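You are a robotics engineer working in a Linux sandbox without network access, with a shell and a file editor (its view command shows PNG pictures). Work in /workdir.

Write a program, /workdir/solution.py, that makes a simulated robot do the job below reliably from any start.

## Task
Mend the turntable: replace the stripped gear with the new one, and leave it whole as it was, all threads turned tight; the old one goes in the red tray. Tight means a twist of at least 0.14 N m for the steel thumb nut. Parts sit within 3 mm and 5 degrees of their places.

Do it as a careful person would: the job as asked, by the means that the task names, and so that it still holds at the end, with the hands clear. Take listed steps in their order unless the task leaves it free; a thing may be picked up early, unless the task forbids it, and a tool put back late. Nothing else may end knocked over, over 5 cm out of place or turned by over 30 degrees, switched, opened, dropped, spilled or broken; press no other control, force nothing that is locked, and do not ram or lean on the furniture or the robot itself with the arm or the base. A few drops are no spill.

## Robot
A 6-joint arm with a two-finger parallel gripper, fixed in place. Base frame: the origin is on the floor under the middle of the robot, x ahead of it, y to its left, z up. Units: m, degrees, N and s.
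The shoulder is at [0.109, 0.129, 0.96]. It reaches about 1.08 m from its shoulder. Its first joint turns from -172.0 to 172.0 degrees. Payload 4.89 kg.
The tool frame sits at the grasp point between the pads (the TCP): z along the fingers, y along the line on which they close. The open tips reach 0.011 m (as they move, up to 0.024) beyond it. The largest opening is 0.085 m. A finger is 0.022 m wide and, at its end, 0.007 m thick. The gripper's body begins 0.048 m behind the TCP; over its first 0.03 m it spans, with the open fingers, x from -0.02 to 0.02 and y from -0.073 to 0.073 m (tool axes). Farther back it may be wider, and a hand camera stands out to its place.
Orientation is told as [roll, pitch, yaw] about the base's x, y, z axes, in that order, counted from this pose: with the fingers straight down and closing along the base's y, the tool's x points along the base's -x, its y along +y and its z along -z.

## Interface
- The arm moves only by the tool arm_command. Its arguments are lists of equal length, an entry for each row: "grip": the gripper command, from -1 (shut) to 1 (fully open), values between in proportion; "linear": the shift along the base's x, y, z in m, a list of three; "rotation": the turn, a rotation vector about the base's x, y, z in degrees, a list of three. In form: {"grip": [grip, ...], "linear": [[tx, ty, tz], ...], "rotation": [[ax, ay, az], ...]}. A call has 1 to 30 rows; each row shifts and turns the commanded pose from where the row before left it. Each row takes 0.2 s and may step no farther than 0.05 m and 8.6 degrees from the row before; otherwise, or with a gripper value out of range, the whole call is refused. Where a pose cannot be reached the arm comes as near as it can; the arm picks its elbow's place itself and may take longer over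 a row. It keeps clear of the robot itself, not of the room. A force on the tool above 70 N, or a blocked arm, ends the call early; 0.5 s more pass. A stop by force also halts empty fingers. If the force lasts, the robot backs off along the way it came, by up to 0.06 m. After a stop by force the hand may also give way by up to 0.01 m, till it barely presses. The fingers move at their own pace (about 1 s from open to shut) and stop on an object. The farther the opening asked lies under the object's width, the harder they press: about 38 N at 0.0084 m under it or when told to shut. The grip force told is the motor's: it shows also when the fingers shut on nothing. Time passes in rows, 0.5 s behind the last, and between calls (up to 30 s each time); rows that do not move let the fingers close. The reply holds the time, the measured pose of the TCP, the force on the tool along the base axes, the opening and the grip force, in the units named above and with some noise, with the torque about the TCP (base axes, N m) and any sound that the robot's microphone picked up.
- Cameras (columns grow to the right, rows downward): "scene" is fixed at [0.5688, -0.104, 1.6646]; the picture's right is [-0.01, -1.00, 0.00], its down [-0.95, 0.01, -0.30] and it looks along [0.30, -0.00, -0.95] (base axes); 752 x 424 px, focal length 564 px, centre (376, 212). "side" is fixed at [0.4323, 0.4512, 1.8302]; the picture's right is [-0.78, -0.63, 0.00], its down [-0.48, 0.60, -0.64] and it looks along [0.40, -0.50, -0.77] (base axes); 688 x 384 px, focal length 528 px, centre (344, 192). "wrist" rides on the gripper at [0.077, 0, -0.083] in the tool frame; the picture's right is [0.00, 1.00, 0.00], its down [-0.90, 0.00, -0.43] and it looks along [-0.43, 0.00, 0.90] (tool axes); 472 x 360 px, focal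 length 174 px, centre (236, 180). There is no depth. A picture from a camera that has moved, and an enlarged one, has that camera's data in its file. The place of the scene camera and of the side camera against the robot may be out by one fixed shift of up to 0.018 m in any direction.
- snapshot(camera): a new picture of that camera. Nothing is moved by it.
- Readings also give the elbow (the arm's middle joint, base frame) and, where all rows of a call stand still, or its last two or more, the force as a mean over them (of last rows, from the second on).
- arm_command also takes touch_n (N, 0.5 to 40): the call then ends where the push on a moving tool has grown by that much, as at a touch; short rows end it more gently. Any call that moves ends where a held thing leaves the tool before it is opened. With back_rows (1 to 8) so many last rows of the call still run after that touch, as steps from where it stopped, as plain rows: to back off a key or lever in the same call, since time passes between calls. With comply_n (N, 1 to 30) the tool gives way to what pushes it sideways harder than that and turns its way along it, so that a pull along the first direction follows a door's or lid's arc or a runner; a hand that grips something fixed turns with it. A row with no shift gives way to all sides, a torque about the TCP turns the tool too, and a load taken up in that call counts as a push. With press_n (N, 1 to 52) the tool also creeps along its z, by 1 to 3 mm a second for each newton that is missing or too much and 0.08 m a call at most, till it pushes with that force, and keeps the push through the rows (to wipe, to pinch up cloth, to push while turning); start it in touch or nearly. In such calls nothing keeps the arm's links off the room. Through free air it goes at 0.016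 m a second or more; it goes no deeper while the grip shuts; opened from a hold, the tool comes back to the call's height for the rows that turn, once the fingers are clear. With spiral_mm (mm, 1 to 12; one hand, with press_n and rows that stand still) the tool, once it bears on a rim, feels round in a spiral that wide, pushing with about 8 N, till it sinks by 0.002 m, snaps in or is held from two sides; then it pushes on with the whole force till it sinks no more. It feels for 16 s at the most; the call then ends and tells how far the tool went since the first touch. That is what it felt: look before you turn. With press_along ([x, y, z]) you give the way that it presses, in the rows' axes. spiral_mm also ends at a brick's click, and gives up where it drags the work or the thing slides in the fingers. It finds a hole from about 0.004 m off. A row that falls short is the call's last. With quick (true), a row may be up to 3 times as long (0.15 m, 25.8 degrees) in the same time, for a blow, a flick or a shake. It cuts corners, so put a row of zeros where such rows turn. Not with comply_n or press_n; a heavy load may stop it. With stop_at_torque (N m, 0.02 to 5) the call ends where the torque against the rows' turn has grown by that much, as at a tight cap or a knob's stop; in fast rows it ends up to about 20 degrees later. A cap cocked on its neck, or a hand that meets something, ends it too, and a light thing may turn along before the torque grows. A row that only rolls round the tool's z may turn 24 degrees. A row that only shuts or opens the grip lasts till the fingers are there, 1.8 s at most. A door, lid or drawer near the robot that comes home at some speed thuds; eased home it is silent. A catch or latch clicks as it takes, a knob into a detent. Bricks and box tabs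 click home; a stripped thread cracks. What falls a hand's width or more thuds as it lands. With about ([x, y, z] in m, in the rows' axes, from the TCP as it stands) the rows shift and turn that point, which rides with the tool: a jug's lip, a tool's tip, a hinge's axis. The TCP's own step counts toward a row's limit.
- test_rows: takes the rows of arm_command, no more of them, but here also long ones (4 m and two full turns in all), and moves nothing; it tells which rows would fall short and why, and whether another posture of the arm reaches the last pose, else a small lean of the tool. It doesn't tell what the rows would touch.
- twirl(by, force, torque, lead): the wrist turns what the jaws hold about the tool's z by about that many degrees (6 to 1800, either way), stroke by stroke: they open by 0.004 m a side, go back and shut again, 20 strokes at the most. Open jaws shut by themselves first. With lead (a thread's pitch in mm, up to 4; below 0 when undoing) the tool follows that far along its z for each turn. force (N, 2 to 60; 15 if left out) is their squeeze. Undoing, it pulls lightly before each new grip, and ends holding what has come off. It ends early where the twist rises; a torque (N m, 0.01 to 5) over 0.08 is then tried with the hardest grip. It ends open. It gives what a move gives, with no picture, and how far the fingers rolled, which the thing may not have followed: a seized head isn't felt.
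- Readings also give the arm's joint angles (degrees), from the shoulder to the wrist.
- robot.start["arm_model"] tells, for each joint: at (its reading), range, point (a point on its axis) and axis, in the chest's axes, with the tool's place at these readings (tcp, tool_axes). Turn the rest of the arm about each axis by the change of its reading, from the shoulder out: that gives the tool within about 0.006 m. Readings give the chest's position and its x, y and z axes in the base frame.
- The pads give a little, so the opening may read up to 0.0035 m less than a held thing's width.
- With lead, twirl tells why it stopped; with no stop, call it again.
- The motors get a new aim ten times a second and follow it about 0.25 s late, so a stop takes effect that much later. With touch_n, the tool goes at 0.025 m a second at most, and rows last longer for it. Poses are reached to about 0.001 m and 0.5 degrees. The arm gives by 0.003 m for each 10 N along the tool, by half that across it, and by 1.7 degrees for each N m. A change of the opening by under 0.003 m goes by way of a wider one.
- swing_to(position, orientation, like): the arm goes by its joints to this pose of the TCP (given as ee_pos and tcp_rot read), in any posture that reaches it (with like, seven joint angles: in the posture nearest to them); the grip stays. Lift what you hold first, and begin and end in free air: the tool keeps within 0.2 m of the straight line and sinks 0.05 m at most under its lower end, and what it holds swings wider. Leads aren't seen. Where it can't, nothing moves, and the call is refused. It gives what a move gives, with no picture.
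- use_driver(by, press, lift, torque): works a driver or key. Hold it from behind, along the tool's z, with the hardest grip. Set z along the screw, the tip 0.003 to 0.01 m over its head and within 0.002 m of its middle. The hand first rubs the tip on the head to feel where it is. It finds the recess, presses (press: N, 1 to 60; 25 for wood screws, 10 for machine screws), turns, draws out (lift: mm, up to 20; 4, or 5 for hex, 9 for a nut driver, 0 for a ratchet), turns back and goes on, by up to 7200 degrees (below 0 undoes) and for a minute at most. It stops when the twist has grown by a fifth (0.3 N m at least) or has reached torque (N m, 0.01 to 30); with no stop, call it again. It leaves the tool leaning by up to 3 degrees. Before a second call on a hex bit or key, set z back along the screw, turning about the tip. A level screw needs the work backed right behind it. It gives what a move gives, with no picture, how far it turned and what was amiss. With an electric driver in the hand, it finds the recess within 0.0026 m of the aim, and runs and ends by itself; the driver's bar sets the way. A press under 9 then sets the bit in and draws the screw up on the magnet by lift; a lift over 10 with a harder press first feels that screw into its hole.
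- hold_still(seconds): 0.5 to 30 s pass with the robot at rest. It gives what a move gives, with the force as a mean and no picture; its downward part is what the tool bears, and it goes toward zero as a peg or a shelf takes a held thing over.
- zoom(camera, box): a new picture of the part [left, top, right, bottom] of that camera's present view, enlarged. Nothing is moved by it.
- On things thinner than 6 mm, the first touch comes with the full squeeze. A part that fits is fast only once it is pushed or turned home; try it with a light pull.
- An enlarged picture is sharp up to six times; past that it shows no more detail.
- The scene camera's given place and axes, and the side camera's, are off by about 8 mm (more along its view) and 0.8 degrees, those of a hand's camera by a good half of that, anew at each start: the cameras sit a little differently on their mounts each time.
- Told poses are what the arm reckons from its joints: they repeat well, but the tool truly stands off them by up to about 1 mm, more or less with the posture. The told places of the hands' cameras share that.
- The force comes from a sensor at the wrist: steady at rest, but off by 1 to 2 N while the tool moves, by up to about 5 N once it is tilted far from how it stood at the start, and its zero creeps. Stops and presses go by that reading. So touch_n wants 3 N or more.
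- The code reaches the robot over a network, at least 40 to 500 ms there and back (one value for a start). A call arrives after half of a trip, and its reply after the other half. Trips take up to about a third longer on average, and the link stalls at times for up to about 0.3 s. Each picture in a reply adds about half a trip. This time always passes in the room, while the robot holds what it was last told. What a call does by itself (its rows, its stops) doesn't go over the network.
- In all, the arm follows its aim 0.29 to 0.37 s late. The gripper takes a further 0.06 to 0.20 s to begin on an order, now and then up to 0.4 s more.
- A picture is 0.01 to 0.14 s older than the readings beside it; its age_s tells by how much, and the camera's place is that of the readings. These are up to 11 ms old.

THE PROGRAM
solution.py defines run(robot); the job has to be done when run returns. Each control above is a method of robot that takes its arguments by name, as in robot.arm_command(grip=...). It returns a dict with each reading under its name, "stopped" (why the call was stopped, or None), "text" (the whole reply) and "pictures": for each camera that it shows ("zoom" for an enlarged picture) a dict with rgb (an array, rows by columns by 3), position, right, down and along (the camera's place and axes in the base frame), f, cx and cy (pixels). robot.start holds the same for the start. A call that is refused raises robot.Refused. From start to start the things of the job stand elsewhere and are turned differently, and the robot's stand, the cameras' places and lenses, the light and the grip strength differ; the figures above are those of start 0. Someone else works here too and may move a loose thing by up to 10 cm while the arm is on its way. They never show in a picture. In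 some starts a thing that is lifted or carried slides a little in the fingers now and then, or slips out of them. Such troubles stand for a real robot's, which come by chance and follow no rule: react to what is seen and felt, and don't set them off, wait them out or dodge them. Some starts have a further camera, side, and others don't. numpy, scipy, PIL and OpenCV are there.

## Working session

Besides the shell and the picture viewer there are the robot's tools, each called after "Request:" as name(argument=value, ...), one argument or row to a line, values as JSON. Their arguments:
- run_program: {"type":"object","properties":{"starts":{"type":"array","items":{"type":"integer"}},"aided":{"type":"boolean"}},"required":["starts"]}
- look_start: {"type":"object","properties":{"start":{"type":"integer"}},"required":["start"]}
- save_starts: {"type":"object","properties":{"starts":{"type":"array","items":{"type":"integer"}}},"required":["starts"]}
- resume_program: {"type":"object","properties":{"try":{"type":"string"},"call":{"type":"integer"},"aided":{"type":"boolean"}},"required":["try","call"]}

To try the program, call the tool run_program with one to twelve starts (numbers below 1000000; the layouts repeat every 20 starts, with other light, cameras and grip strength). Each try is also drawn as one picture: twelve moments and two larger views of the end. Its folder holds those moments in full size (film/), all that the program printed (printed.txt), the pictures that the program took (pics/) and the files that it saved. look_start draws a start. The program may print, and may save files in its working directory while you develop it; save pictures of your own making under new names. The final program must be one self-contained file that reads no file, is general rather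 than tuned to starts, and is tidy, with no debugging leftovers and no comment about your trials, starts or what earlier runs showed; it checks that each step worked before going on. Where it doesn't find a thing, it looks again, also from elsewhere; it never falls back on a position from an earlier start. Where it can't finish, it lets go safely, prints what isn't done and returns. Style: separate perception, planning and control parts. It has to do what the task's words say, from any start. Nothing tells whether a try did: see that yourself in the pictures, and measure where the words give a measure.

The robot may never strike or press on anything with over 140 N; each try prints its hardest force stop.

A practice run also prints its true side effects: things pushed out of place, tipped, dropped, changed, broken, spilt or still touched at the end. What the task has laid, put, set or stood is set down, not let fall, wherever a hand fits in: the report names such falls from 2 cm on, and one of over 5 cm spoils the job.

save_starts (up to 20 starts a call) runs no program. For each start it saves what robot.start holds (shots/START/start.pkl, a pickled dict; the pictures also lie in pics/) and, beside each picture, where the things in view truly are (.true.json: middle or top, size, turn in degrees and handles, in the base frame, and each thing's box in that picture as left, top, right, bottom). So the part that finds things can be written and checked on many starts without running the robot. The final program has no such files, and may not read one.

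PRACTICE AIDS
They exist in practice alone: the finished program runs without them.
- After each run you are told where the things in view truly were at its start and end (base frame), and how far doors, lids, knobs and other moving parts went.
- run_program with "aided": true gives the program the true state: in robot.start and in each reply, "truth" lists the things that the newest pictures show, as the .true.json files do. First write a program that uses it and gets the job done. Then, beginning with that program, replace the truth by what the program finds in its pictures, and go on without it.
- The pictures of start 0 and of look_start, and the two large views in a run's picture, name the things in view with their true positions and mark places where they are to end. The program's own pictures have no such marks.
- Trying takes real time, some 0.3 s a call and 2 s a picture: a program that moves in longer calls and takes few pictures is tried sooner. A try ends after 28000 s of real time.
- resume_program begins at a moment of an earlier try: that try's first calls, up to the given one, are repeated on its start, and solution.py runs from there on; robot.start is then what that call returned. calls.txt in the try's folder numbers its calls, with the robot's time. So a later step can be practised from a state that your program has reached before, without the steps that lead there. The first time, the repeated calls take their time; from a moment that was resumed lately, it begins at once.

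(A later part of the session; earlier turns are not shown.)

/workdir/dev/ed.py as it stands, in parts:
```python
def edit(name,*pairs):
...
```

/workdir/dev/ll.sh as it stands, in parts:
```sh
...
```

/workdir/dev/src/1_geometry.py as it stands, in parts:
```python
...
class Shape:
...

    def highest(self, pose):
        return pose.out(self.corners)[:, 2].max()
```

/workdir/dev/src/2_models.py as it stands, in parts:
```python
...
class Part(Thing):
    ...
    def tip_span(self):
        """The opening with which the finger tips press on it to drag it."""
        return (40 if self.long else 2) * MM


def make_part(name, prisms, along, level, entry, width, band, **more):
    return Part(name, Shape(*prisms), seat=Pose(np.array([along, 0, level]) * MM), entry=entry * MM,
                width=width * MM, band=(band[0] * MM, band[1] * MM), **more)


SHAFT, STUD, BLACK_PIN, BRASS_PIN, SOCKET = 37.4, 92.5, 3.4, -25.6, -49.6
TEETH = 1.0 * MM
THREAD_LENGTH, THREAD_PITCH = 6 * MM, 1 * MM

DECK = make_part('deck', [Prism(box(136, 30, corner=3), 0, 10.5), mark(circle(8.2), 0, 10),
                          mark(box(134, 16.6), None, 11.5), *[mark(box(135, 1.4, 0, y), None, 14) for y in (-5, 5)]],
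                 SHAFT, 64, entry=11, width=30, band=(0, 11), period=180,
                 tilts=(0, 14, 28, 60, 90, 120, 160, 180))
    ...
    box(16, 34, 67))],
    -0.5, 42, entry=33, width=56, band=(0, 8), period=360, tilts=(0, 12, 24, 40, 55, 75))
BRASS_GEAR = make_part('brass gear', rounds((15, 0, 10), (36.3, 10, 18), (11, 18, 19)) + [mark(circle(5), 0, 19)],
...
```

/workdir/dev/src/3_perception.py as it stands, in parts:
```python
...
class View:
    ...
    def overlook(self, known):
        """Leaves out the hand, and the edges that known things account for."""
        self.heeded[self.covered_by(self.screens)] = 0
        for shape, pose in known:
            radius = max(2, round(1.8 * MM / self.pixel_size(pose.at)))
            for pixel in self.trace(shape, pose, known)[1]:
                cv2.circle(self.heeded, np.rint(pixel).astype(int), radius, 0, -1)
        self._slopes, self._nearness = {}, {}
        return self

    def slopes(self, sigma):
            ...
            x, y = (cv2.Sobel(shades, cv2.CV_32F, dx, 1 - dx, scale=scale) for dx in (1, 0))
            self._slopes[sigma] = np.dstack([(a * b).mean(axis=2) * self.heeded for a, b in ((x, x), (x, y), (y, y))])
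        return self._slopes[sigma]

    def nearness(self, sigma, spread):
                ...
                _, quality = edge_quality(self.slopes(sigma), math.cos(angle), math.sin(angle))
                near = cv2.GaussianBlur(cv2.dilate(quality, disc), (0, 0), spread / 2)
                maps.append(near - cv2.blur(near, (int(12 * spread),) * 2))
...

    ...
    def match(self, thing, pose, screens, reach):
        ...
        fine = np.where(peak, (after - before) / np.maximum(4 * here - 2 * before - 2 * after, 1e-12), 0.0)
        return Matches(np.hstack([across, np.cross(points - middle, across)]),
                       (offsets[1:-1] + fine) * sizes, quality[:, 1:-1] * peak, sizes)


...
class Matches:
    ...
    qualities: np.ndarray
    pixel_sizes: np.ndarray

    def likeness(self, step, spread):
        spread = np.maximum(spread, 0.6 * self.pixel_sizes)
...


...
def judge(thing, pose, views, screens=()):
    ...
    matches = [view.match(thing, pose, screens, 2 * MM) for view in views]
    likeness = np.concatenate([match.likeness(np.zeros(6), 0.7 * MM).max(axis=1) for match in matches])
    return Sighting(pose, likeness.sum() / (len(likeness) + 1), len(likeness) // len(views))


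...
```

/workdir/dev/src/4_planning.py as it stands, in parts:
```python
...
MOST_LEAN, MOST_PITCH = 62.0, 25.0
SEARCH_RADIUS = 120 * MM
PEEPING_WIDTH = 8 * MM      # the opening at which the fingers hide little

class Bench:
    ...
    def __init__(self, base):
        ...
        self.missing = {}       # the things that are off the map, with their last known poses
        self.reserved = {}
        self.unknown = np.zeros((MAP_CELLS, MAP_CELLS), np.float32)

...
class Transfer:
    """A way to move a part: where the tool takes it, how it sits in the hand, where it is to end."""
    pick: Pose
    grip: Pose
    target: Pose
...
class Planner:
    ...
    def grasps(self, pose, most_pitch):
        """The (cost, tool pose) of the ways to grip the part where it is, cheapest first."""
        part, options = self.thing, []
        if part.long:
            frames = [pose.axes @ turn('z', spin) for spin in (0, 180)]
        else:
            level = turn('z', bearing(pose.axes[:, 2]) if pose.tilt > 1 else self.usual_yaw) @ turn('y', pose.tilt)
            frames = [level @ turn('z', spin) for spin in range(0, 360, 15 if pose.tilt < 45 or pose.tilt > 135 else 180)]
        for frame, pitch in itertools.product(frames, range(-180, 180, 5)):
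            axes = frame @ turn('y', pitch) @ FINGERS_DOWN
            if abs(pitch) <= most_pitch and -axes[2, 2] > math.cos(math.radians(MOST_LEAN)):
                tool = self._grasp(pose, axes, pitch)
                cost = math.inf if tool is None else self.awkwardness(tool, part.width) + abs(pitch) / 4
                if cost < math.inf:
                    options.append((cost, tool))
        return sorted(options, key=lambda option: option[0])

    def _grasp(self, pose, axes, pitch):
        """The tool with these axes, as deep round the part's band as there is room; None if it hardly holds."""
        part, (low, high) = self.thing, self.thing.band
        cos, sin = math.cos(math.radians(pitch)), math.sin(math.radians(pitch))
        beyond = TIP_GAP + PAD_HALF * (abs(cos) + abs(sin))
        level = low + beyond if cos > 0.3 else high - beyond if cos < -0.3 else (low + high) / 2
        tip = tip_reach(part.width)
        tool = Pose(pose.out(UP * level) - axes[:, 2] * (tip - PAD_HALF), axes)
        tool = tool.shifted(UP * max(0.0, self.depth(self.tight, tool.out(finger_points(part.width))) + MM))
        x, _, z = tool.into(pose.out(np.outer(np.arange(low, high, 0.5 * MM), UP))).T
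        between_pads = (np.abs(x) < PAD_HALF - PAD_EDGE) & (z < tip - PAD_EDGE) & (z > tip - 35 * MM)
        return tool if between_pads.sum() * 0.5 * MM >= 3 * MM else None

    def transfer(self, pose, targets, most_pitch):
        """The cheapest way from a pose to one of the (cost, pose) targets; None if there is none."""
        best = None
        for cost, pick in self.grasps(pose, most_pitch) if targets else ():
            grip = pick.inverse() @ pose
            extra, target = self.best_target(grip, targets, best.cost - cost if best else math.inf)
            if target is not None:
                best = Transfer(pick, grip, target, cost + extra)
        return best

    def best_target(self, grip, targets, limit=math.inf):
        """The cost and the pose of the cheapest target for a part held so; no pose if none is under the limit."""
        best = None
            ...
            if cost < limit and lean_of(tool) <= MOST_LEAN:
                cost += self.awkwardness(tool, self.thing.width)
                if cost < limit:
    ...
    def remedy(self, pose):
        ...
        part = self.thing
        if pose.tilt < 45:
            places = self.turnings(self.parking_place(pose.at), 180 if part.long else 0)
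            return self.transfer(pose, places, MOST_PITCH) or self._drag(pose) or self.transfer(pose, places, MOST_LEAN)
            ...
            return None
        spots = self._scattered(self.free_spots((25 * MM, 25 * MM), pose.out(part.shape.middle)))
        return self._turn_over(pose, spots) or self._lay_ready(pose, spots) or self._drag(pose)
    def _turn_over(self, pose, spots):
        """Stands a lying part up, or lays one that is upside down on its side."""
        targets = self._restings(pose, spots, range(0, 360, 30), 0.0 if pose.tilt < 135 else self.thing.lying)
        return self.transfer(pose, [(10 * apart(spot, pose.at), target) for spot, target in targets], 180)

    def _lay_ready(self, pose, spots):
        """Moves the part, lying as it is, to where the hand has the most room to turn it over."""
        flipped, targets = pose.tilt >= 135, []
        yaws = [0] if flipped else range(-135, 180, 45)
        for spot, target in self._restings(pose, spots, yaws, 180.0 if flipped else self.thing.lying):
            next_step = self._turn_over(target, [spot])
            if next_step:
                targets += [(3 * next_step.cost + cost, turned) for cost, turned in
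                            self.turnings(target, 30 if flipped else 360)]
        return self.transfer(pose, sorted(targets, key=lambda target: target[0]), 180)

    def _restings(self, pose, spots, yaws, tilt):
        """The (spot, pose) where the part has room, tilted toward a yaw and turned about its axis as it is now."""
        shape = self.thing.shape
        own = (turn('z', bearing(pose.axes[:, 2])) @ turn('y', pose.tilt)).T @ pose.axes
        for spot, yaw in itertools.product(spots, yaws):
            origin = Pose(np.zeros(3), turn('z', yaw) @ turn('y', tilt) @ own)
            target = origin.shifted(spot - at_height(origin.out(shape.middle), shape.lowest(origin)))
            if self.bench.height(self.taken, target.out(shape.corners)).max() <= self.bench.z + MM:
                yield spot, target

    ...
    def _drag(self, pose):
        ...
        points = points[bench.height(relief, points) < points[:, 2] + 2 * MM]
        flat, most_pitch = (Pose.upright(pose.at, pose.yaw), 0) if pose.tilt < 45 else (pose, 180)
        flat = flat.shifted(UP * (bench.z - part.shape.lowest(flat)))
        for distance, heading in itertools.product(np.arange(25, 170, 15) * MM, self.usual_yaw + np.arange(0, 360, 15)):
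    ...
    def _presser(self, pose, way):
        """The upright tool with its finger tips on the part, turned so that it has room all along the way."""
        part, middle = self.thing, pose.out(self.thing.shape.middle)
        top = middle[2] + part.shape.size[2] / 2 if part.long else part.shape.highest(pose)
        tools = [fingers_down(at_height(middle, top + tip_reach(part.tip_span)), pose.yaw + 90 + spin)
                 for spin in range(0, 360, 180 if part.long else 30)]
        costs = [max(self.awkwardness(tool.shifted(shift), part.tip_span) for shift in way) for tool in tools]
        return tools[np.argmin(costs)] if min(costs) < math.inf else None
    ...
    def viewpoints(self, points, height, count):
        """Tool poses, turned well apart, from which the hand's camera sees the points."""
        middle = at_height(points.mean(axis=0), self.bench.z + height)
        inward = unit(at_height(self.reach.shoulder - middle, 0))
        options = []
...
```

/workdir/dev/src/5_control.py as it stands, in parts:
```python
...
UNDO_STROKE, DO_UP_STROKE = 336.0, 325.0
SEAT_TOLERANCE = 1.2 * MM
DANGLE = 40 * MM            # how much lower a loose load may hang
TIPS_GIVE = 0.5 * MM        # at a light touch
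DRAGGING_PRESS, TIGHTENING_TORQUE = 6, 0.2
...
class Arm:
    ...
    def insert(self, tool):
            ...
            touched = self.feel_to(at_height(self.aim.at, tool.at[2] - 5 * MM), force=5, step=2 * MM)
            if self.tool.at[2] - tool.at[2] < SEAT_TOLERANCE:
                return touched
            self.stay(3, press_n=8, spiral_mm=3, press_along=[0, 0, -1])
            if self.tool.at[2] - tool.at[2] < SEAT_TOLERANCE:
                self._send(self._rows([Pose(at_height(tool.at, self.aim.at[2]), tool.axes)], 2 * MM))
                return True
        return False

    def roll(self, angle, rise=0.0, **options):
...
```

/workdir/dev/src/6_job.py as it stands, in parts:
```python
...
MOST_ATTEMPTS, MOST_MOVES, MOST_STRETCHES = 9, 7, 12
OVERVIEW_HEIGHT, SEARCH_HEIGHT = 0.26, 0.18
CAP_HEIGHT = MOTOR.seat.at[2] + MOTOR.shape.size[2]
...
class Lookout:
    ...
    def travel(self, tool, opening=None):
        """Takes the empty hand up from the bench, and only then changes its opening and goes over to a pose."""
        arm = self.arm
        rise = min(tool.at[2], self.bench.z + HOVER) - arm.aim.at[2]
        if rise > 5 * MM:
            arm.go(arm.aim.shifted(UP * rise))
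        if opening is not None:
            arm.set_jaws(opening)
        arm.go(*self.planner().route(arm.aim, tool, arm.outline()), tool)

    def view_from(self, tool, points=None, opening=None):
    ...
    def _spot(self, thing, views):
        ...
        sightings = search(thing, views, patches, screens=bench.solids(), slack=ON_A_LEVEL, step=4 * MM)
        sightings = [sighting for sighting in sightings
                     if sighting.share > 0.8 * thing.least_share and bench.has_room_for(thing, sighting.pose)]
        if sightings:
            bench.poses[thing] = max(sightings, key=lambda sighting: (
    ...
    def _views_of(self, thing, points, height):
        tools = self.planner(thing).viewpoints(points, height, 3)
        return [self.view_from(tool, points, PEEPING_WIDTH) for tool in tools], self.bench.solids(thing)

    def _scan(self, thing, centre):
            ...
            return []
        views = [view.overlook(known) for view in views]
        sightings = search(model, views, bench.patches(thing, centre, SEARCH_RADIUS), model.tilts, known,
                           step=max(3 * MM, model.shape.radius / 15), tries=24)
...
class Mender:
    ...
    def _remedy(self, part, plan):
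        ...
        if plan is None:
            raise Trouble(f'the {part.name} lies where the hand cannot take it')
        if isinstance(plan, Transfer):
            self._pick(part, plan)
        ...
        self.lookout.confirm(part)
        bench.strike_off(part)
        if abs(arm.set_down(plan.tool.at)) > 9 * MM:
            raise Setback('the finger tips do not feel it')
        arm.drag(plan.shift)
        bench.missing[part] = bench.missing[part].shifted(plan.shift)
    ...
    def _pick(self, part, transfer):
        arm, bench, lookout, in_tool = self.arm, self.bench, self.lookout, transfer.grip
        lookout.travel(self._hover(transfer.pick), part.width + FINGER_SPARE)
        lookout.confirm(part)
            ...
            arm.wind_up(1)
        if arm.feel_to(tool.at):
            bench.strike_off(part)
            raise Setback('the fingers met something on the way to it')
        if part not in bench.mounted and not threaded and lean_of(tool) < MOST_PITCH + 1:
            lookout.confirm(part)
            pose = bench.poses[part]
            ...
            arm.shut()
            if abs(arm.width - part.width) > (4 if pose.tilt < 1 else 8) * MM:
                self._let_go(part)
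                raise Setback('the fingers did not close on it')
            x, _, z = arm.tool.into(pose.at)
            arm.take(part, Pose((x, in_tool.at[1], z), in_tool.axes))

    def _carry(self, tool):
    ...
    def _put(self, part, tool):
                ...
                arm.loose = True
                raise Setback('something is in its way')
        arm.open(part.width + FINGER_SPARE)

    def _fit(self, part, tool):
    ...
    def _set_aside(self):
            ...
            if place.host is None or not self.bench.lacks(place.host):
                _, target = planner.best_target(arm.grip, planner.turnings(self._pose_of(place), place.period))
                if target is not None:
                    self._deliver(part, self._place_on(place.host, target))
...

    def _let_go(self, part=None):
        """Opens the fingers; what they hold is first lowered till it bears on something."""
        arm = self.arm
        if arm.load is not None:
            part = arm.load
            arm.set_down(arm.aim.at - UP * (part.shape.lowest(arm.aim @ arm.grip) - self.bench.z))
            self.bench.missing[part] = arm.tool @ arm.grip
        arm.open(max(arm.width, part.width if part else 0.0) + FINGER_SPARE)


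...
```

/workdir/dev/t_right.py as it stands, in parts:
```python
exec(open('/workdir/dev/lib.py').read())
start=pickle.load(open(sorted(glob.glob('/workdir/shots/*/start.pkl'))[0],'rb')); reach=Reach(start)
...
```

```bash
cd /workdir && W=210 dev/ll.sh 020_start103 "== fitting the new gear" 200 c | grep -n "" | sed -n '18,125p' | grep -v "search\|^[0-9]*: \[" | cut -c1-210 | awk 'NR>8' | head -75
```

```text
28: look[137] motor share 0.87 n 96 shift [0. 0. 0.] spin -0.0 | true-est [ 0.2 -0.1 -0. ] yaw 0.3 tilt 0/0
29: # 516 1087.6 10 d[ -68.2 -149.6 -10.1] r[0.1 0. 0. ] [0.7988, -0.2597, 0.8751] [0.0, -0.1, -90.5] F [0.8, 0.3, 0.3] w 0.008 
30: look[138] thumb nut at the motor share 0.78 n 46 shift [ 0.4 0.2 -0. ] spin 0.0 | true-est [ 0.2 -0.5 -0.5] yaw -0.0 tilt 0/0
31: pick new gear [ 834.6 -182.3 781.2] yaw -135 lean 0 -> [739.6 8.3 793.2] yaw -54 lean 0
32: # 518 1090.9 8 d[ 36. 77.4 -10. ] r[ 0. 0. -45.] [0.8344, -0.1819, 0.8651] [0.1, 0.2, -135.2] F [0.4, -0.8, 0.6] w 0.026 
33: look[139] new gear share 0.63 n 119 shift [ 0.5 0.6 -0. ] spin 0.0 | true-est [-0.1 -0.3 1. ] yaw 0.0 tilt 0/0
34: # 520 1092.2 1 d[0.5 0.5 0. ] r[0. 0. 0.] [0.8347, -0.1821, 0.8653] [0.1, 0.3, -135.1] F [-0.1, -0.4, 0.5] w 0.026 
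35: # 521 1096.4 17 d[ 0. 0. -83.8] r[0. 0. 0.] [0.8353, -0.1819, 0.7812] [0.1, 0.2, -135.1] F [0.6, 0.2, 0.7] w 0.026 {'touch_n': 6} 
36: look[140] new gear share 0.57 n 116 shift [ 0. -0.6 0. ] spin 0.0 | true-est [-0.1 0.3 1. ] yaw 0.0 tilt 0/0
37: # 523 1097.9 1 d[ 0. -0.6 0. ] r[ 0. 0.1 -0.1] [0.8348, -0.1817, 0.7815] [-0.3, 0.0, -135.6] F [0.6, 0.0, 0.1] w 0.026 
38: # 524 1099.5 1 d[0. 0. 0.] r[0. 0. 0.] [0.8346, -0.1819, 0.7815] [-0.3, 0.0, -135.5] F [0.7, -0.1, 0.3] w 0.012 ['mean force: [0.57, -0.14, 0.43]']
39: # 525 1101.9 8 d[ 0. 0. 35.3] r[0. 0. 0.] [0.8349, -0.1825, 0.8167] [-0.3, 0.0, -135.5] F [0.6, -0.1, -0.2] w 0.012 {'touch_n': 7} 
40: # 526 1104.9 11 d[-95.4 190.6 26.9] r[-0.1 -0.1 81.7] [0.7391, 0.0087, 0.8437] [0.0, 0.2, -53.9] F [0.8, -0.3, 0.1] w 0.012 
41: look[141] turntable share 0.76 n 206 shift [-0.2 -0.7 -0. ] spin -0.0 | true-est [ 0.9 -0.2 -0. ] yaw 0.4 tilt 0/0
42: # 528 1106.3 1 d[-0.1 -0.8 0. ] r[-0.1 0. 0. ] [0.7393, 0.0074, 0.8432] [0.0, 0.2, -54.0] F [0.5, -0.2, -0.1] w 0.012 
43: grip[142] new gear ok share 0.49 across 0.7 d [ 0.6 0.2 -2.1] 0.7 | true-est [-0.2 -0.5 1.3] yaw -0.0 tilt 0/0
44: # 530 1107.6 1 d[0. 0. 0.] r[0. 0. 0.] [0.7393, 0.0075, 0.8433] [0.0, 0.2, -54.1] F [0.5, -0.2, -0.3] w 0.012 ['mean force: [0.64, -0.2, -0.26]']
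45: # 531 1109.4 5 d[ 0. 0. -24.] r[0. 0. 0.] [0.7397, 0.0073, 0.8195] [0.0, 0.2, -54.0] F [0.3, -0.2, 0.4] w 0.0116 {'touch_n': 6} 
46: # 532 1113.3 16 d[ 0. 0. -31.] r[0. 0. 0.] [0.7397, 0.0069, 0.7947] [0.0, 0.2, -54.0] F [0.6, 0.2, 0.6] w 0.0116 {'touch_n': 5} ["stopped in row 16: touch; the commanded pose now lies on the row's line, as 
47: # 533 1119.5 3 d[0. 0. 0.] r[0. 0. 0.] [0.7402, 0.0072, 0.7952] [-0.4, 0.4, -53.5] F [-0.3, -0.3, 0.7] w 0.0116 {'press_n': 8, 'spiral_mm': 3, 'press_along': [0, 0, -1]} ['mean force: [0.39, -0.09, 8.07]', 
48: # 534 1120.9 4 d[ 0. 0. -6.7] r[0. 0. 0.] [0.7401, 0.0072, 0.7952] [-0.4, 0.4, -53.5] F [0.4, -0.3, 0.6] w 0.0116 {'touch_n': 5} ["stopped in row 3: touch; the commanded pose now lies on the row's line, as 
49: # 535 1125.6 3 d[0. 0. 0.] r[0. 0. 0.] [0.739, 0.0073, 0.7949] [0.4, -0.2, -53.5] F [0.8, 0.0, 0.1] w 0.0116 {'press_n': 8, 'spiral_mm': 3, 'press_along': [0, 0, -1]} ['mean force: [-1.18, 0.41, 7.37]', 'th
50: # 536 1127.0 4 d[ 0. 0. -6.4] r[0. 0. 0.] [0.739, 0.0072, 0.7949] [0.4, -0.2, -53.5] F [0.9, 0.0, 0.6] w 0.0116 {'touch_n': 5} ["stopped in row 3: touch; the commanded pose now lies on the row's line, as fa
51: # 537 1132.6 3 d[0. 0. 0.] r[0. 0. 0.] [0.7395, 0.0078, 0.795] [-0.2, -0.6, -53.6] F [0.6, -1.0, 0.7] w 0.0116 {'press_n': 8, 'spiral_mm': 3, 'press_along': [0, 0, -1]} ['mean force: [-0.12, 0.03, 7.75]', '
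52: insert False [0. 0.3 1.5]
53: SETBACK it does not go home 1132.6 # 537
54: # 538 1135.8 10 d[ 0. 0. 48.4] r[0. 0. 0.] [0.7394, 0.008, 0.8432] [-0.2, -0.6, -53.6] F [0.5, -0.3, -0.4] w 0.0116 {'touch_n': 7} 
55: # 539 1137.8 6 d[110. 1.4 -27.7] r[ 0.6 0.2 -0.2] [0.8494, 0.0105, 0.8153] [-0.1, -0.1, -53.6] F [0.1, 0.0, -0.2] w 0.0116 
56: grip[143] new gear ok share 0.51 across 0.3 d [-0. 0.2 -0.6] 0.6 | true-est [-0.3 -0.5 -0.8] yaw 0.0 tilt 0/0
57: # 541 1139.2 1 d[ 0. -0.4 0. ] r[0. 0. 0.] [0.8493, 0.0095, 0.8152] [-0.1, -0.1, -53.6] F [0.3, 0.0, -0.3] w 0.0116 
58: # 542 1141.0 5 d[ 0. 0. -24.] r[0. 0. 0.] [0.8499, 0.0094, 0.7915] [-0.1, -0.1, -53.6] F [0.8, 0.1, 0.2] w 0.0116 {'touch_n': 5} 
59: # 543 1143.6 15 d[ -0.1 0. -22. ] r[0. 0. 0.] [0.8501, 0.0094, 0.783] [0.0, -0.1, -53.6] F [0.5, -0.7, 0.9] w 0.0116 {'touch_n': 4} ["stopped in row 9: touch; the commanded pose now lies on the row's line, 
60: set_down 1.5
61: # 544 1145.0 1 d[0. 0. 0.] r[0. 0. 0.] [0.8501, 0.0094, 0.783] [0.0, -0.1, -53.6] F [0.5, -0.3, 0.8] w 0.026 ['mean force: [0.44, -0.33, 0.63]']
62: # 545 1146.2 2 d[ 0. 0. 82.] r[0. 0. 0.] [0.8497, 0.0096, 0.8649] [0.0, -0.2, -53.6] F [0.6, -0.2, -0.3] w 0.026 
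63: # 546 1148.9 7 d[-0.1 0. 30. ] r[ 0.1 0. -36.8] [0.8495, 0.009, 0.8949] [0.1, 0.1, -90.7] F [0.5, 0.0, 0.2] w 0.008 
64: # 548 1152.7 13 d[0. 0.1 0.1] r[ 0. 0. 90.1] [0.8496, 0.009, 0.8951] [0.3, 0.0, -0.7] F [0.6, -0.2, 0.3] w 0.008 
65: # 550 1157.2 17 d[0. 0. 0.] r[ 0. 0. 120.] [0.8497, 0.0092, 0.8953] [0.1, 0.1, 119.4] F [0.7, -0.4, 0.5] w 0.008 
68: enter new gear [850.3 8.9 738.2] tilt 0 yaw 90 
69: # 552 1165.0 28 d[-110.4 -40.3 0. ] r[ 0. 0. -210.] [0.7393, -0.0313, 0.895] [0.0, 0.3, -90.5] F [1.0, 0.0, 0.3] w 0.008 
70: look[147] turntable share 0.71 n 356 shift [-0.1 0.5 -0. ] spin 0.1 | true-est [-0.1 -0.8 -0. ] yaw 0.3 tilt 0/0
71: pick new gear [850.3 8.9 781.2] yaw -90 lean 0 -> [739.3 8.2 793.2] yaw -90 lean 0
72: # 554 1168.5 8 d[111.2 39.9 -30. ] r[-0.1 0. 0.1] [0.8502, 0.009, 0.8654] [0.0, 0.3, -90.4] F [0.5, 0.0, 0.8] w 0.026 
73: look[148] new gear share 0.53 n 121 shift [ 0.1 0.7 -0. ] spin -0.0 | true-est [-0.4 -0.6 1. ] yaw -0.0 tilt 0/0
74: # 556 1169.9 1 d[ 0.1 0.7 -0.1] r[-0.1 0. 0. ] [0.8501, 0.0089, 0.8654] [0.0, 0.3, -90.4] F [0.3, -0.3, 0.4] w 0.026 
75: # 557 1174.1 17 d[ 0. 0. -83.8] r[0. 0. 0.] [0.8507, 0.0092, 0.7814] [0.0, 0.3, -90.4] F [0.5, -0.3, 0.6] w 0.026 {'touch_n': 6} 
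76: look[149] new gear share 0.52 n 117 shift [ 0.3 -0.7 0. ] spin -0.0 | true-est [-0.7 0.1 1. ] yaw -0.0 tilt 0/0
77: # 559 1175.4 1 d[ 0.2 -0.6 -0.1] r[-0.1 0. 0. ] [0.8506, 0.0093, 0.7814] [-0.1, -0.2, -90.4] F [0.7, -0.3, 0.4] w 0.026 
78: # 560 1176.8 1 d[0. 0. 0.] r[0. 0. 0.] [0.8502, 0.0085, 0.7812] [-0.1, -0.2, -90.4] F [0.4, -0.1, 0.8] w 0.012 ['mean force: [0.52, -0.15, 0.61]']
79: # 561 1179.0 7 d[ 0. 0. 34.] r[0. 0. 0.] [0.8507, 0.0087, 0.815] [-0.1, -0.2, -90.4] F [0.5, -0.2, -0.6] w 0.012 {'touch_n': 7} 
80: # 562 1181.0 6 d[-111.4 -1.2 28.1] r[0.1 0. 0. ] [0.7394, 0.0076, 0.8431] [0.1, -0.3, -90.4] F [2.0, -0.4, -0.2] w 0.008 
81: SETBACK it has shifted in the fingers 1181.0 # 562
82: # 563 1183.6 11 d[ 0. 0. 52.1] r[0. 0. 0.] [0.7389, 0.0078, 0.8737] [-0.1, -0.2, -90.4] F [0.0, 0.1, 0.7] w 0.0 {'touch_n': 7} ['stopped in row 9: the held thing left the tool; ']
83: SETBACK it slipped out of the fingers 1183.6 # 563
84: # 564 1185.3 4 d[-0.4 0.6 21.3] r[0.1 0. 0. ] [0.7388, 0.0079, 0.8956] [-0.1, -0.2, -90.4] F [0.6, -0.3, 0.4] w 0.008 
85: # 566 1189.0 13 d[ 0. 0.1 -0.1] r[ 0. 0. 90.] [0.7389, 0.0083, 0.895] [0.0, -0.2, -0.6] F [0.6, -0.3, 0.8] w 0.008 
86: # 568 1194.4 21 d[0. 0. 0.] r[ 0. 0. 150.] [0.7391, 0.0087, 0.8953] [-0.1, -0.2, 149.6] F [0.2, -0.1, 0.8] w 0.008 
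90: # 570 1203.1 30 d[ 0. -0.1 36.4] r[ 0. 0. -232.] [0.7389, 0.0084, 0.9317] [-0.1, -0.3, -82.6] F [0.3, 0.0, 0.5] w 0.008 
91: # 571 1204.3 2 d[ -0.1 0. -11.4] r[ 0. 0. -8.] [0.7388, 0.0087, 0.92] [0.0, -0.3, -90.3] F [0.8, -0.1, 0.8] w 0.008 
92: # 573 1208.2 14 d[ 0. -0.1 -0.1] r[ 0.2 0.1 90.1] [0.7385, 0.0089, 0.9201] [-0.2, 0.1, -0.5] F [0.5, -0.1, 0.9] w 0.008 
93: # 575 1212.0 13 d[0. 0. 0.] r[ 0. 0. 90.] [0.7381, 0.0085, 0.9199] [-0.2, -0.1, 89.7] F [0.5, -0.1, 0.8] w 0.008 
98: # 577 1233.8 24 d[ 33.2 -15.9 -25. ] r[ 0. 0. -180.] [0.7714, -0.0073, 0.8951] [0.0, 0.0, -90.4] F [1.1, -0.2, 0.9] w 0.008 
99: # 579 1237.6 13 d[ 0.1 -0.1 -0. ] r[ 0. 0. 90.] [0.7719, -0.0074, 0.8952] [0.2, 0.0, -0.2] F [0.7, -0.3, 0.4] w 0.008 
100: # 581 1242.9 21 d[0. 0. 0.] r[ 0. 0. 150.] [0.7718, -0.0075, 0.8947] [0.0, -0.2, 149.6] F [0.4, -0.2, 0.5] w 0.008 
103: enter new gear [770.8 -7.4 749.2] tilt 3 yaw 89 
104: # 583 1251.5 30 d[-31.8 -21.9 0. ] r[ 0. 0. -232.] [0.7405, -0.0296, 0.8954] [0.1, -0.2, -82.1] F [0.6, -0.4, 0.3] w 0.008 
105: # 584 1252.7 2 d[-1.1 -0.8 0. ] r[ 0. 0. -8.] [0.7391, -0.0305, 0.8949] [0.1, -0.2, -90.1] F [0.9, -0.1, 0.6] w 0.008 
106: look[159] turntable share 0.68 n 342 shift [ 0.2 0. -0. ] spin -0.0 | true-est [-0.3 -0.8 -0. ] yaw 0.4 tilt 0/0
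107: pick new gear [773. -7.5 790.4] yaw -91 lean 3 -> [849.6 30.1 781.2] yaw -90 lean 0
108: # 586 1255.9 5 d[ 38. 22.8 -30.2] r[ 0.1 3.2 -0.8] [0.7769, -0.0079, 0.8649] [-3.2, -0.2, -91.2] F [0.5, -0.4, 0.9] w 0.026 
109: look[160] new gear share 0.52 n 120 shift [ 0. -0.3 0. ] spin -0.0 | true-est [-0.5 -0.3 2.8] yaw -0.0 tilt 3/3
110: # 588 1257.3 1 d[ 0.1 -0.2 0. ] r[0. 0. 0.] [0.7768, -0.008, 0.865] [-3.2, -0.2, -91.2] F [0.5, -0.4, 0.6] w 0.026 
111: # 589 1261.1 15 d[ -4.1 0.1 -74.5] r[0. 0. 0.] [0.7727, -0.0073, 0.7899] [-3.2, -0.1, -91.2] F [0.7, -0.1, 0.9] w 0.026 {'touch_n': 6} 
112: look[161] new gear share 0.47 n 114 shift [0.1 0.8 0. ] spin -0.0 | true-est [-0.5 -1.1 2.8] yaw -0.0 tilt 3/3
113: # 591 1262.5 1 d[0.2 0.7 0.1] r[0.1 0. 0.1] [0.7728, -0.0073, 0.79] [-3.2, -0.2, -91.2] F [0.4, -0.3, 0.9] w 0.026 
```

```bash
cd /workdir && cp -r dev/src /tmp/src_020 && python - <<'E'
import sys; sys.path.insert(0,'/workdir/dev'); from ed import edit
edit('2_models.py',
("""        return (40 if self.long else 2) * MM
""","""        return (40 if self.long else 2) * MM

    def on_edge(self, pose):
        \"\"\"Whether a long part leans so far on one side that it is gripped by the other, across its thickness.\"\"\"
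        return self.long and abs(pose.axes[2, 1]) > 0.5

    def hold(self, pose):
        \"\"\"How it is gripped at this pose: frames whose y is the closing line, the width, and the band on their z.\"\"\"
        if not self.on_edge(pose):
            return [pose], self.width, self.band
        length, breadth, thickness = self.shape.size
        upward = turn('x', -math.copysign(90, pose.axes[2, 1]))
        frames = [pose @ Pose((share * length, 0, thickness / 2), upward) for share in (0, -0.3, 0.3)]
        return frames, thickness, (breadth / 2 - 13 * MM, breadth / 2)
"""),
("period=360, tilts=(0, 12, 24, 40, 55, 75))","period=360, tilts=(0, 12, 24, 40, 55, 75), two_sided=True)"))

edit('3_perception.py',
("""        \"\"\"Leaves out the hand, and the edges that known things account for.\"\"\"
        self.heeded[self.covered_by(self.screens)] = 0
        for shape, pose in known:
            radius = max(2, round(1.8 * MM / self.pixel_size(pose.at)))
            for pixel in self.trace(shape, pose, known)[1]:
                cv2.circle(self.heeded, np.rint(pixel).astype(int), radius, 0, -1)
        self._slopes, self._nearness = {}, {}
        return self
""","""        \"\"\"From now on the hand, and the edges that known things account for, are no evidence of anything else.\"\"\"
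        self.heeded[self.covered_by(self.screens)] = 0
        for shape, pose in known:
            radius = max(2, round(1.8 * MM / self.pixel_size(pose.at)))
            for pixel in self.trace(shape, pose, known)[1]:
                cv2.circle(self.heeded, np.rint(pixel).astype(int), radius, 0, -1)
        return self
"""),
("(a * b).mean(axis=2) * self.heeded for","(a * b).mean(axis=2) for"),
("cv2.dilate(quality, disc)","cv2.dilate(quality * self.heeded, disc)"),
("""        return Matches(np.hstack([across, np.cross(points - middle, across)]),
                       (offsets[1:-1] + fine) * sizes, quality[:, 1:-1] * peak, sizes)
""","""        column, row = np.rint(pixels).astype(int).T
        return Matches(np.hstack([across, np.cross(points - middle, across)]),
                       (offsets[1:-1] + fine) * sizes, quality[:, 1:-1] * peak, sizes, self.heeded[row, column] > 0)
"""),
("    pixel_sizes: np.ndarray\n","    pixel_sizes: np.ndarray\n    heeded: np.ndarray\n"),
("0.7 * MM).max(axis=1) for match in matches])","0.7 * MM).max(axis=1)[match.heeded] for match in matches])"))

edit('4_planning.py',
("SEARCH_RADIUS = 120 * MM\n","FALLING_TILT = 55.0         # a long part that is let go at this tilt settles on its foot\nSEARCH_RADIUS = 120 * MM\n"),
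("        self.reserved = {}\n","        self.reserved = {}      # the parking place of each part\n        self.thwarted = []      # tool poses at which the hand failed to take a loose part\n"),
("""    \"\"\"A way to move a part: where the tool takes it, how it sits in the hand, where it is to end.\"\"\"
    pick: Pose
""","""    \"\"\"A way to move a part: where the tool takes it and how wide, how it sits in the hand, where it is to end.\"\"\"
    pick: Pose
    width: float
"""),
("""        part, options = self.thing, []
        if part.long:
            frames = [pose.axes @ turn('z', spin) for spin in (0, 180)]
        else:
            level = turn('z', bearing(pose.axes[:, 2]) if pose.tilt > 1 else self.usual_yaw) @ turn('y', pose.tilt)
            frames = [level @ turn('z', spin) for spin in range(0, 360, 15 if pose.tilt < 45 or pose.tilt > 135 else 180)]
        for frame, pitch in itertools.product(frames, range(-180, 180, 5)):
            axes = frame @ turn('y', pitch) @ FINGERS_DOWN
            if abs(pitch) <= most_pitch and -axes[2, 2] > math.cos(math.radians(MOST_LEAN)):
                tool = self._grasp(pose, axes, pitch)
                cost = math.inf if tool is None else self.awkwardness(tool, part.width) + abs(pitch) / 4
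                if cost < math.inf:
                    options.append((cost, tool))
        return sorted(options, key=lambda option: option[0])

    def _grasp(self, pose, axes, pitch):
        \"\"\"The tool with these axes, as deep round the part's band as there is room; None if it hardly holds.\"\"\"
        part, (low, high) = self.thing, self.thing.band
        cos, sin = math.cos(math.radians(pitch)), math.sin(math.radians(pitch))
        beyond = TIP_GAP + PAD_HALF * (abs(cos) + abs(sin))
        level = low + beyond if cos > 0.3 else high - beyond if cos < -0.3 else (low + high) / 2
        tip = tip_reach(part.width)
        tool = Pose(pose.out(UP * level) - axes[:, 2] * (tip - PAD_HALF), axes)
        tool = tool.shifted(UP * max(0.0, self.depth(self.tight, tool.out(finger_points(part.width))) + MM))
        x, _, z = tool.into(pose.out(np.outer(np.arange(low, high, 0.5 * MM), UP))).T
        between_pads = (np.abs(x) < PAD_HALF - PAD_EDGE) & (z < tip - PAD_EDGE) & (z > tip - 35 * MM)
        return tool if between_pads.sum() * 0.5 * MM >= 3 * MM else None

    def transfer(self, pose, targets, most_pitch):
        \"\"\"The cheapest way from a pose to one of the (cost, pose) targets; None if there is none.\"\"\"
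        best = None
        for cost, pick in self.grasps(pose, most_pitch) if targets else ():
            grip = pick.inverse() @ pose
            extra, target = self.best_target(grip, targets, best.cost - cost if best else math.inf)
            if target is not None:
                best = Transfer(pick, grip, target, cost + extra)
        return best

    def best_target(self, grip, targets, limit=math.inf):
""","""        (frames, width, band), spins, options = self.thing.hold(pose), (0, 180), []
        if not self.thing.long:
            way = bearing(pose.axes[:, 2]) if pose.tilt > 1 else self.usual_yaw
            frames = [Pose(pose.at, turn('z', way) @ turn('y', pose.tilt))]
            spins = spins if 45 <= pose.tilt <= 135 else range(0, 360, 15)
        for frame, spin, pitch in itertools.product(frames, spins, range(-180, 180, 5)):
            axes = frame.axes @ turn('z', spin) @ turn('y', pitch) @ FINGERS_DOWN
            if abs(pitch) <= most_pitch and -axes[2, 2] > math.cos(math.radians(MOST_LEAN)):
                tool = self._grasp(frame, width, band, axes)
                if tool is not None and not self._has_failed(tool):
                    options.append((self.awkwardness(tool, width) + abs(pitch) / 4 + 30 * apart(frame.at, pose.at), tool))
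        return sorted((option for option in options if option[0] < math.inf), key=lambda option: option[0])

    def _grasp(self, frame, width, band, axes):
        \"\"\"The tool with these axes, as deep round the band as there is room; None if it hardly holds.\"\"\"
        (low, high), (sin, _, cos), tip = band, -frame.axes[:, 2] @ axes, tip_reach(width)
        beyond = TIP_GAP + PAD_HALF * (abs(cos) + abs(sin))
        level = low + beyond if cos > 0.3 else high - beyond if cos < -0.3 else (low + high) / 2
        tool = Pose(frame.out(UP * level) - axes[:, 2] * (tip - PAD_HALF), axes)
        tool = tool.shifted(UP * max(0.0, self.depth(self.tight, tool.out(finger_points(width))) + MM))
        x, y, z = tool.into(frame.out(np.outer(np.arange(low, high, 0.5 * MM), UP))).T
        between_pads = (np.abs(x) < PAD_HALF - PAD_EDGE) & (z < tip - PAD_EDGE) & (z > tip - 35 * MM)
        return tool if between_pads.sum() * 0.5 * MM >= 3 * MM and abs(y[0]) < FINGER_SPARE / 4 else None

    def _has_failed(self, tool):
        return any(np.linalg.norm(tool.at - other.at) < 15 * MM and angle_of(tool.axes.T @ other.axes) < 22
                   for other in self.bench.thwarted)

    def transfer(self, pose, targets, most_pitch):
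        \"\"\"The cheapest way from a pose to one of the (cost, pose) targets; None if there is none.\"\"\"
        best, (_, width, _) = None, self.thing.hold(pose)
        for cost, pick in self.grasps(pose, most_pitch) if targets else ():
            grip = pick.inverse() @ pose
            extra, target = self.best_target(grip, width, targets, best.cost - cost if best else math.inf)
            if target is not None:
                best = Transfer(pick, width, grip, target, cost + extra)
        return best

    def best_target(self, grip, width, targets, limit=math.inf):
"""),
("self.awkwardness(tool, self.thing.width)","self.awkwardness(tool, width)"),
("""        if pose.tilt < 45:
            places""","""        if pose.tilt < 45 and not part.on_edge(pose):
            places"""),
("""        if part.long:
            return None
        spots = self._scattered""","""        spots = self._scattered"""),
("""        \"\"\"Stands a lying part up, or lays one that is upside down on its side.\"\"\"
        targets = self._restings(pose, spots, range(0, 360, 30), 0.0 if pose.tilt < 135 else self.thing.lying)
        return self.transfer(pose, [(10 * apart(spot, pose.at), target) for spot, target in targets], 180)
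""","""        \"\"\"Stands a lying part up, or turns one that is upside down half of the way.\"\"\"
        part = self.thing
        tilt = FALLING_TILT if part.on_edge(pose) else 0.0 if pose.tilt < 135 else part.lying
        targets = self._restings(pose, spots, range(0, 360, 30), tilt)
        return self.transfer(pose, [(10 * apart(spot, pose.at), target) for spot, target in targets], 180)
"""),
("""        flipped, targets = pose.tilt >= 135, []
        yaws = [0] if flipped else range(-135, 180, 45)
        for spot, target in self._restings(pose, spots, yaws, 180.0 if flipped else self.thing.lying):
            next_step = self._turn_over(target, [spot])
            if next_step:
                targets += [(3 * next_step.cost + cost, turned) for cost, turned in
                            self.turnings(target, 30 if flipped else 360)]
""","""        tilt, targets = 180.0 if pose.tilt >= 135 else self.thing.lying, []
        same_all_round = tilt == 180 and not self.thing.long
        for spot, target in self._restings(pose, spots, [0] if same_all_round else range(-135, 180, 45), tilt):
            next_step = self._turn_over(target, [spot])
            if next_step:
                targets += [(3 * next_step.cost + cost, turned) for cost, turned in
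                            self.turnings(target, 30 if same_all_round else 360)]
"""),
("""        \"\"\"The (spot, pose) where the part has room, tilted toward a yaw and turned about its axis as it is now.\"\"\"
        shape = self.thing.shape
        own = (turn('z', bearing(pose.axes[:, 2])) @ turn('y', pose.tilt)).T @ pose.axes
        for spot, yaw in itertools.product(spots, yaws):
            origin = Pose(np.zeros(3), turn('z', yaw) @ turn('y', tilt) @ own)
            target = origin.shifted(spot - at_height(origin.out(shape.middle), shape.lowest(origin)))
            if self.bench.height(self.taken, target.out(shape.corners)).max() <= self.bench.z + MM:
""","""        \"\"\"The (spot, pose) where the part has room, tilted toward a yaw over the side that is down now.

        A long part that is upside down can only be turned end over end.
        \"\"\"
        part, shape = self.thing, self.thing.shape
        spins = [bearing(pose.axes[2] * (-1, 1, 0))]
        if part.long:
            spins = [90 * round(spins[0] / 90)] if pose.tilt < 135 or part.on_edge(pose) else [0, 180]
        for spot, yaw, spin in itertools.product(spots, yaws, spins):
            origin = Pose(np.zeros(3), turn('z', yaw) @ turn('y', tilt) @ turn('z', spin))
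            target = origin.shifted(spot - at_height(origin.out(shape.middle), shape.lowest(origin)))
            if self.bench.height(self.taken, target.out(shape.points)).max() <= self.bench.z + MM:
"""),
("""        flat, most_pitch = (Pose.upright(pose.at, pose.yaw), 0) if pose.tilt < 45 else (pose, 180)
""","""        settles = pose.tilt < (FALLING_TILT + 10 if part.long else 45)
        flat, most_pitch = (Pose.upright(pose.at, pose.yaw), 0) if settles else (pose, 180)
"""),
("""        part, middle = self.thing, pose.out(self.thing.shape.middle)
        top = middle[2] + part.shape.size[2] / 2 if part.long else part.shape.highest(pose)
        tools = [fingers_down(at_height(middle, top + tip_reach(part.tip_span)), pose.yaw + 90 + spin)
                 for spin in range(0, 360, 180 if part.long else 30)]
""","""        part, points, tools = self.thing, pose.out(self.thing.shape.points), []
        for spin in range(0, 360, 180 if part.long else 30):
            tool = fingers_down(pose.out(part.shape.middle), bearing(pose.axes[:, 0]) + 90 + spin)
            under_tips = np.all(np.abs(tool.into(points)[:, :2]) < (PAD_HALF, part.tip_span / 2 + 7 * MM), axis=1)
            tools.append(Pose(at_height(tool.at, points[under_tips, 2].max() + tip_reach(part.tip_span)), tool.axes))
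"""),
("""        middle = at_height(points.mean(axis=0), self.bench.z + height)
""","""        middle = at_height(points.mean(axis=0), max(self.bench.z + height, points[:, 2].max() + 45 * MM))
"""))
edit('1_geometry.py',("""

    def highest(self, pose):
        return pose.out(self.corners)[:, 2].max()""",""))

edit('5_control.py',
("SEAT_TOLERANCE = 1.2 * MM\n","SEAT_TOLERANCE = 1.2 * MM\nUNSEEN_SLIDE = 1.5 * MM     # how much lower in the fingers the load may sit without its showing\n"),
("""            if self.tool.at[2] - tool.at[2] < SEAT_TOLERANCE:
                self._send(self._rows([Pose(at_height(tool.at, self.aim.at[2]), tool.axes)], 2 * MM))
                return True
""","""            self._send(self._rows([Pose(at_height(tool.at, self.aim.at[2]), tool.axes)], 2 * MM))
            if self.tool.at[2] - tool.at[2] < SEAT_TOLERANCE + UNSEEN_SLIDE:
                return True
"""))

edit('6_job.py',
("""        arm = self.arm
        rise = min(tool.at[2], self.bench.z + HOVER) - arm.aim.at[2]
        if rise > 5 * MM:
            arm.go(arm.aim.shifted(UP * rise))
        if opening is not None:
            arm.set_jaws(opening)
        arm.go(*self.planner().route(arm.aim, tool, arm.outline()), tool)
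""","""        arm, planner = self.arm, self.planner()
        clear = max(min(tool.at[2], self.bench.z + HOVER), planner.route(arm.aim, tool, arm.outline())[0].at[2])
        if clear > arm.aim.at[2] + 5 * MM:
            arm.go(Pose(at_height(arm.aim.at, clear), arm.aim.axes))
        if opening is not None:
            arm.set_jaws(opening)
        arm.go(*planner.route(arm.aim, tool, arm.outline()), tool)
"""),
("""        tools = self.planner(thing).viewpoints(points, height, 3)
        return [self.view_from(tool, points, PEEPING_WIDTH) for tool in tools], self.bench.solids(thing)
""","""        tools, known = self.planner(thing).viewpoints(points, height, 3), self.bench.solids(thing)
        return [self.view_from(tool, points, PEEPING_WIDTH).overlook(known) for tool in tools], known
"""),
("        views = [view.overlook(known) for view in views]\n",""),
("""        sightings = [sighting for sighting in sightings
                     if sighting.share > model.least_share and bench.has_room_for(thing, sighting.pose)]
""","""        sightings = [sighting for sighting in sightings if sighting.share > model.least_share
                     and sighting.evidence > LEAST_EVIDENCE and bench.has_room_for(thing, sighting.pose)]
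"""),
("OVERVIEW_HEIGHT, SEARCH_HEIGHT","LEAST_EVIDENCE = 1.3\nOVERVIEW_HEIGHT, SEARCH_HEIGHT"),
("""            raise Trouble(f'the {part.name} lies where the hand cannot take it')
""","""            bench.strike_off(part)
            bench.thwarted.clear()
            raise Setback('it lies where the hand cannot take it')
"""),
("self._hover(transfer.pick), part.width + FINGER_SPARE)","self._hover(transfer.pick), transfer.width + FINGER_SPARE)"),
("""        if arm.feel_to(tool.at):
            bench.strike_off(part)
            raise Setback('the fingers met something on the way to it')
        if part not in bench.mounted and not threaded and lean_of(tool) < MOST_PITCH + 1:
""","""        loose = part not in bench.mounted and not threaded
        bench.thwarted += [tool] if loose else []
        if arm.feel_to(tool.at):
            bench.strike_off(part)
            raise Setback('the fingers met something on the way to it')
        if loose and lean_of(tool) < MOST_PITCH + 1:
"""),
("""            if abs(arm.width - part.width) > (4 if pose.tilt < 1 else 8) * MM:
                self._let_go(part)
                raise Setback('the fingers did not close on it')
            x, _, z = arm.tool.into(pose.at)
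            arm.take(part, Pose((x, in_tool.at[1], z), in_tool.axes))
""","""            if abs(arm.width - transfer.width) > (4 if pose.tilt < 1 else 8) * MM:
                arm.open(max(arm.width, transfer.width) + FINGER_SPARE)
                raise Setback('the fingers did not close on it')
            x, _, z = arm.tool.into(pose.at)
            arm.take(part, Pose((x, in_tool.at[1], z), in_tool.axes))
        bench.thwarted.clear()
"""),
("""                raise Setback('something is in its way')
        arm.open(part.width + FINGER_SPARE)
""","""                raise Setback('something is in its way')
        arm.open(arm.width + FINGER_SPARE)
"""),
("""                _, target = planner.best_target(arm.grip, planner.turnings(self._pose_of(place), place.period))
""","""                targets = planner.turnings(self._pose_of(place), place.period)
                _, target = planner.best_target(arm.grip, arm.width, targets)
"""),
("""    def _let_go(self, part=None):
        \"\"\"Opens the fingers; what they hold is first lowered till it bears on something.\"\"\"
        arm = self.arm
        if arm.load is not None:
            part = arm.load
            arm.set_down(arm.aim.at - UP * (part.shape.lowest(arm.aim @ arm.grip) - self.bench.z))
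            self.bench.missing[part] = arm.tool @ arm.grip
        arm.open(max(arm.width, part.width if part else 0.0) + FINGER_SPARE)
""","""    def _let_go(self):
        \"\"\"Opens the fingers; what they hold is first lowered till it bears on something.\"\"\"
        arm, part = self.arm, self.arm.load
        if part is not None:
            arm.set_down(arm.aim.at - UP * (part.shape.lowest(arm.aim @ arm.grip) - self.bench.z))
            self.bench.missing[part] = arm.tool @ arm.grip
        arm.open(arm.width + FINGER_SPARE)
"""))
E
dev/build.sh drop
cat > /tmp/d.py <<'E'
exec(open('/workdir/dev/t_right.py').read().split("if __name__")[0])
def case(run,i,th,pose):
    b=bench_at(run,i); b.strike_off(th); t0=time.time(); print(run,th.name,f'tilt {pose.tilt:.0f}',*chain(b,th,pose),f'{time.time()-t0:.0f}s',flush=True)
def at(th,c,axes): return Pose(np.array(c)-axes@th.shape.middle,axes)
Z=turn('z',90)
cs=[('020_start100',17,DECK,at(DECK,(.944,-.039,.7475),Z@turn('x',180))),
('020_start104',183,DECK,at(DECK,(.889,-.039,.7487),Z@turn('x',180))),
('020_start105',17,DECK,at(DECK,(1.014,.072,.755),turn('z',94)@turn('x',-59))),
('020_start107',17,DECK,at(DECK,(.897,.057,.755),Z@turn('x',90))),
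('020_start107',17,DECK,at(DECK,(.901,.057,.755),Z@turn('x',-90))),
('020_start106',70,PLATE,Pose((.7679,-.0802,.7722),turn('z',89)@turn('x',-53))),
('020_start101',52,NUTS[1],at(NUTS[1],(.641,-.198,.751),turn('z',-135)@turn('y',51))),
('020_start102',230,MOTOR,Pose((.985,-.096,.7695),turn('z',182)@turn('y',113)@turn('z',40))),
('020_start103',267,MOTOR,at(MOTOR,(.618,-.082,.754),turn('z',0)@turn('y',96)))]
for c in cs[int(sys.argv[1])::2]: case(*c)
E
export OMP_NUM_THREADS=1; (timeout 550 python /tmp/d.py 0 > /tmp/a0.txt 2>&1 & timeout 550 python /tmp/d.py 1 > /tmp/a1.txt 2>&1; wait); cat /tmp/a0.txt /tmp/a1.txt
```

```text
2005 solution.py
020_start100 deck tilt 180 [lean 60>30 tilt>90 d6] [lean 40>50 tilt>0 d155] stands 2s
020_start105 deck tilt 59 STUCK 11s
020_start107 deck tilt 90 [lean 0>35 tilt>55 d188] [lean 35>35 tilt>55 d0] [lean 35>35 tilt>55 d0] [lean 35>35 tilt>55 d0] LOOP 3s
020_start101 thumb nut at the motor tilt 51 [lean 36>15 tilt>0 d30] stands 1s
020_start103 motor tilt 96 [lean 1>0 tilt>95 d66] [lean 60>35 tilt>0 d25] stands 6s
020_start104 deck tilt 180 [lean 60>30 tilt>90 d49] [lean 60>30 tilt>0 d5] stands 1s
020_start107 deck tilt 90 [drag [-24.15  -6.47   0.  ] yaw -0] [lean 0>35 tilt>55 d189] [lean 35>35 tilt>55 d0] [lean 35>35 tilt>55 d0] LOOP 13s
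020_start106 bearing plate tilt 53 [lean 37>35 tilt>55 d85] [lean 35>35 tilt>55 d0] [lean 35>35 tilt>55 d0] [lean 35>35 tilt>55 d0] LOOP 2s
020_start102 motor tilt 113 [lean 43>25 tilt>95 d255] [lean 60>35 tilt>0 d18] stands 6s
```

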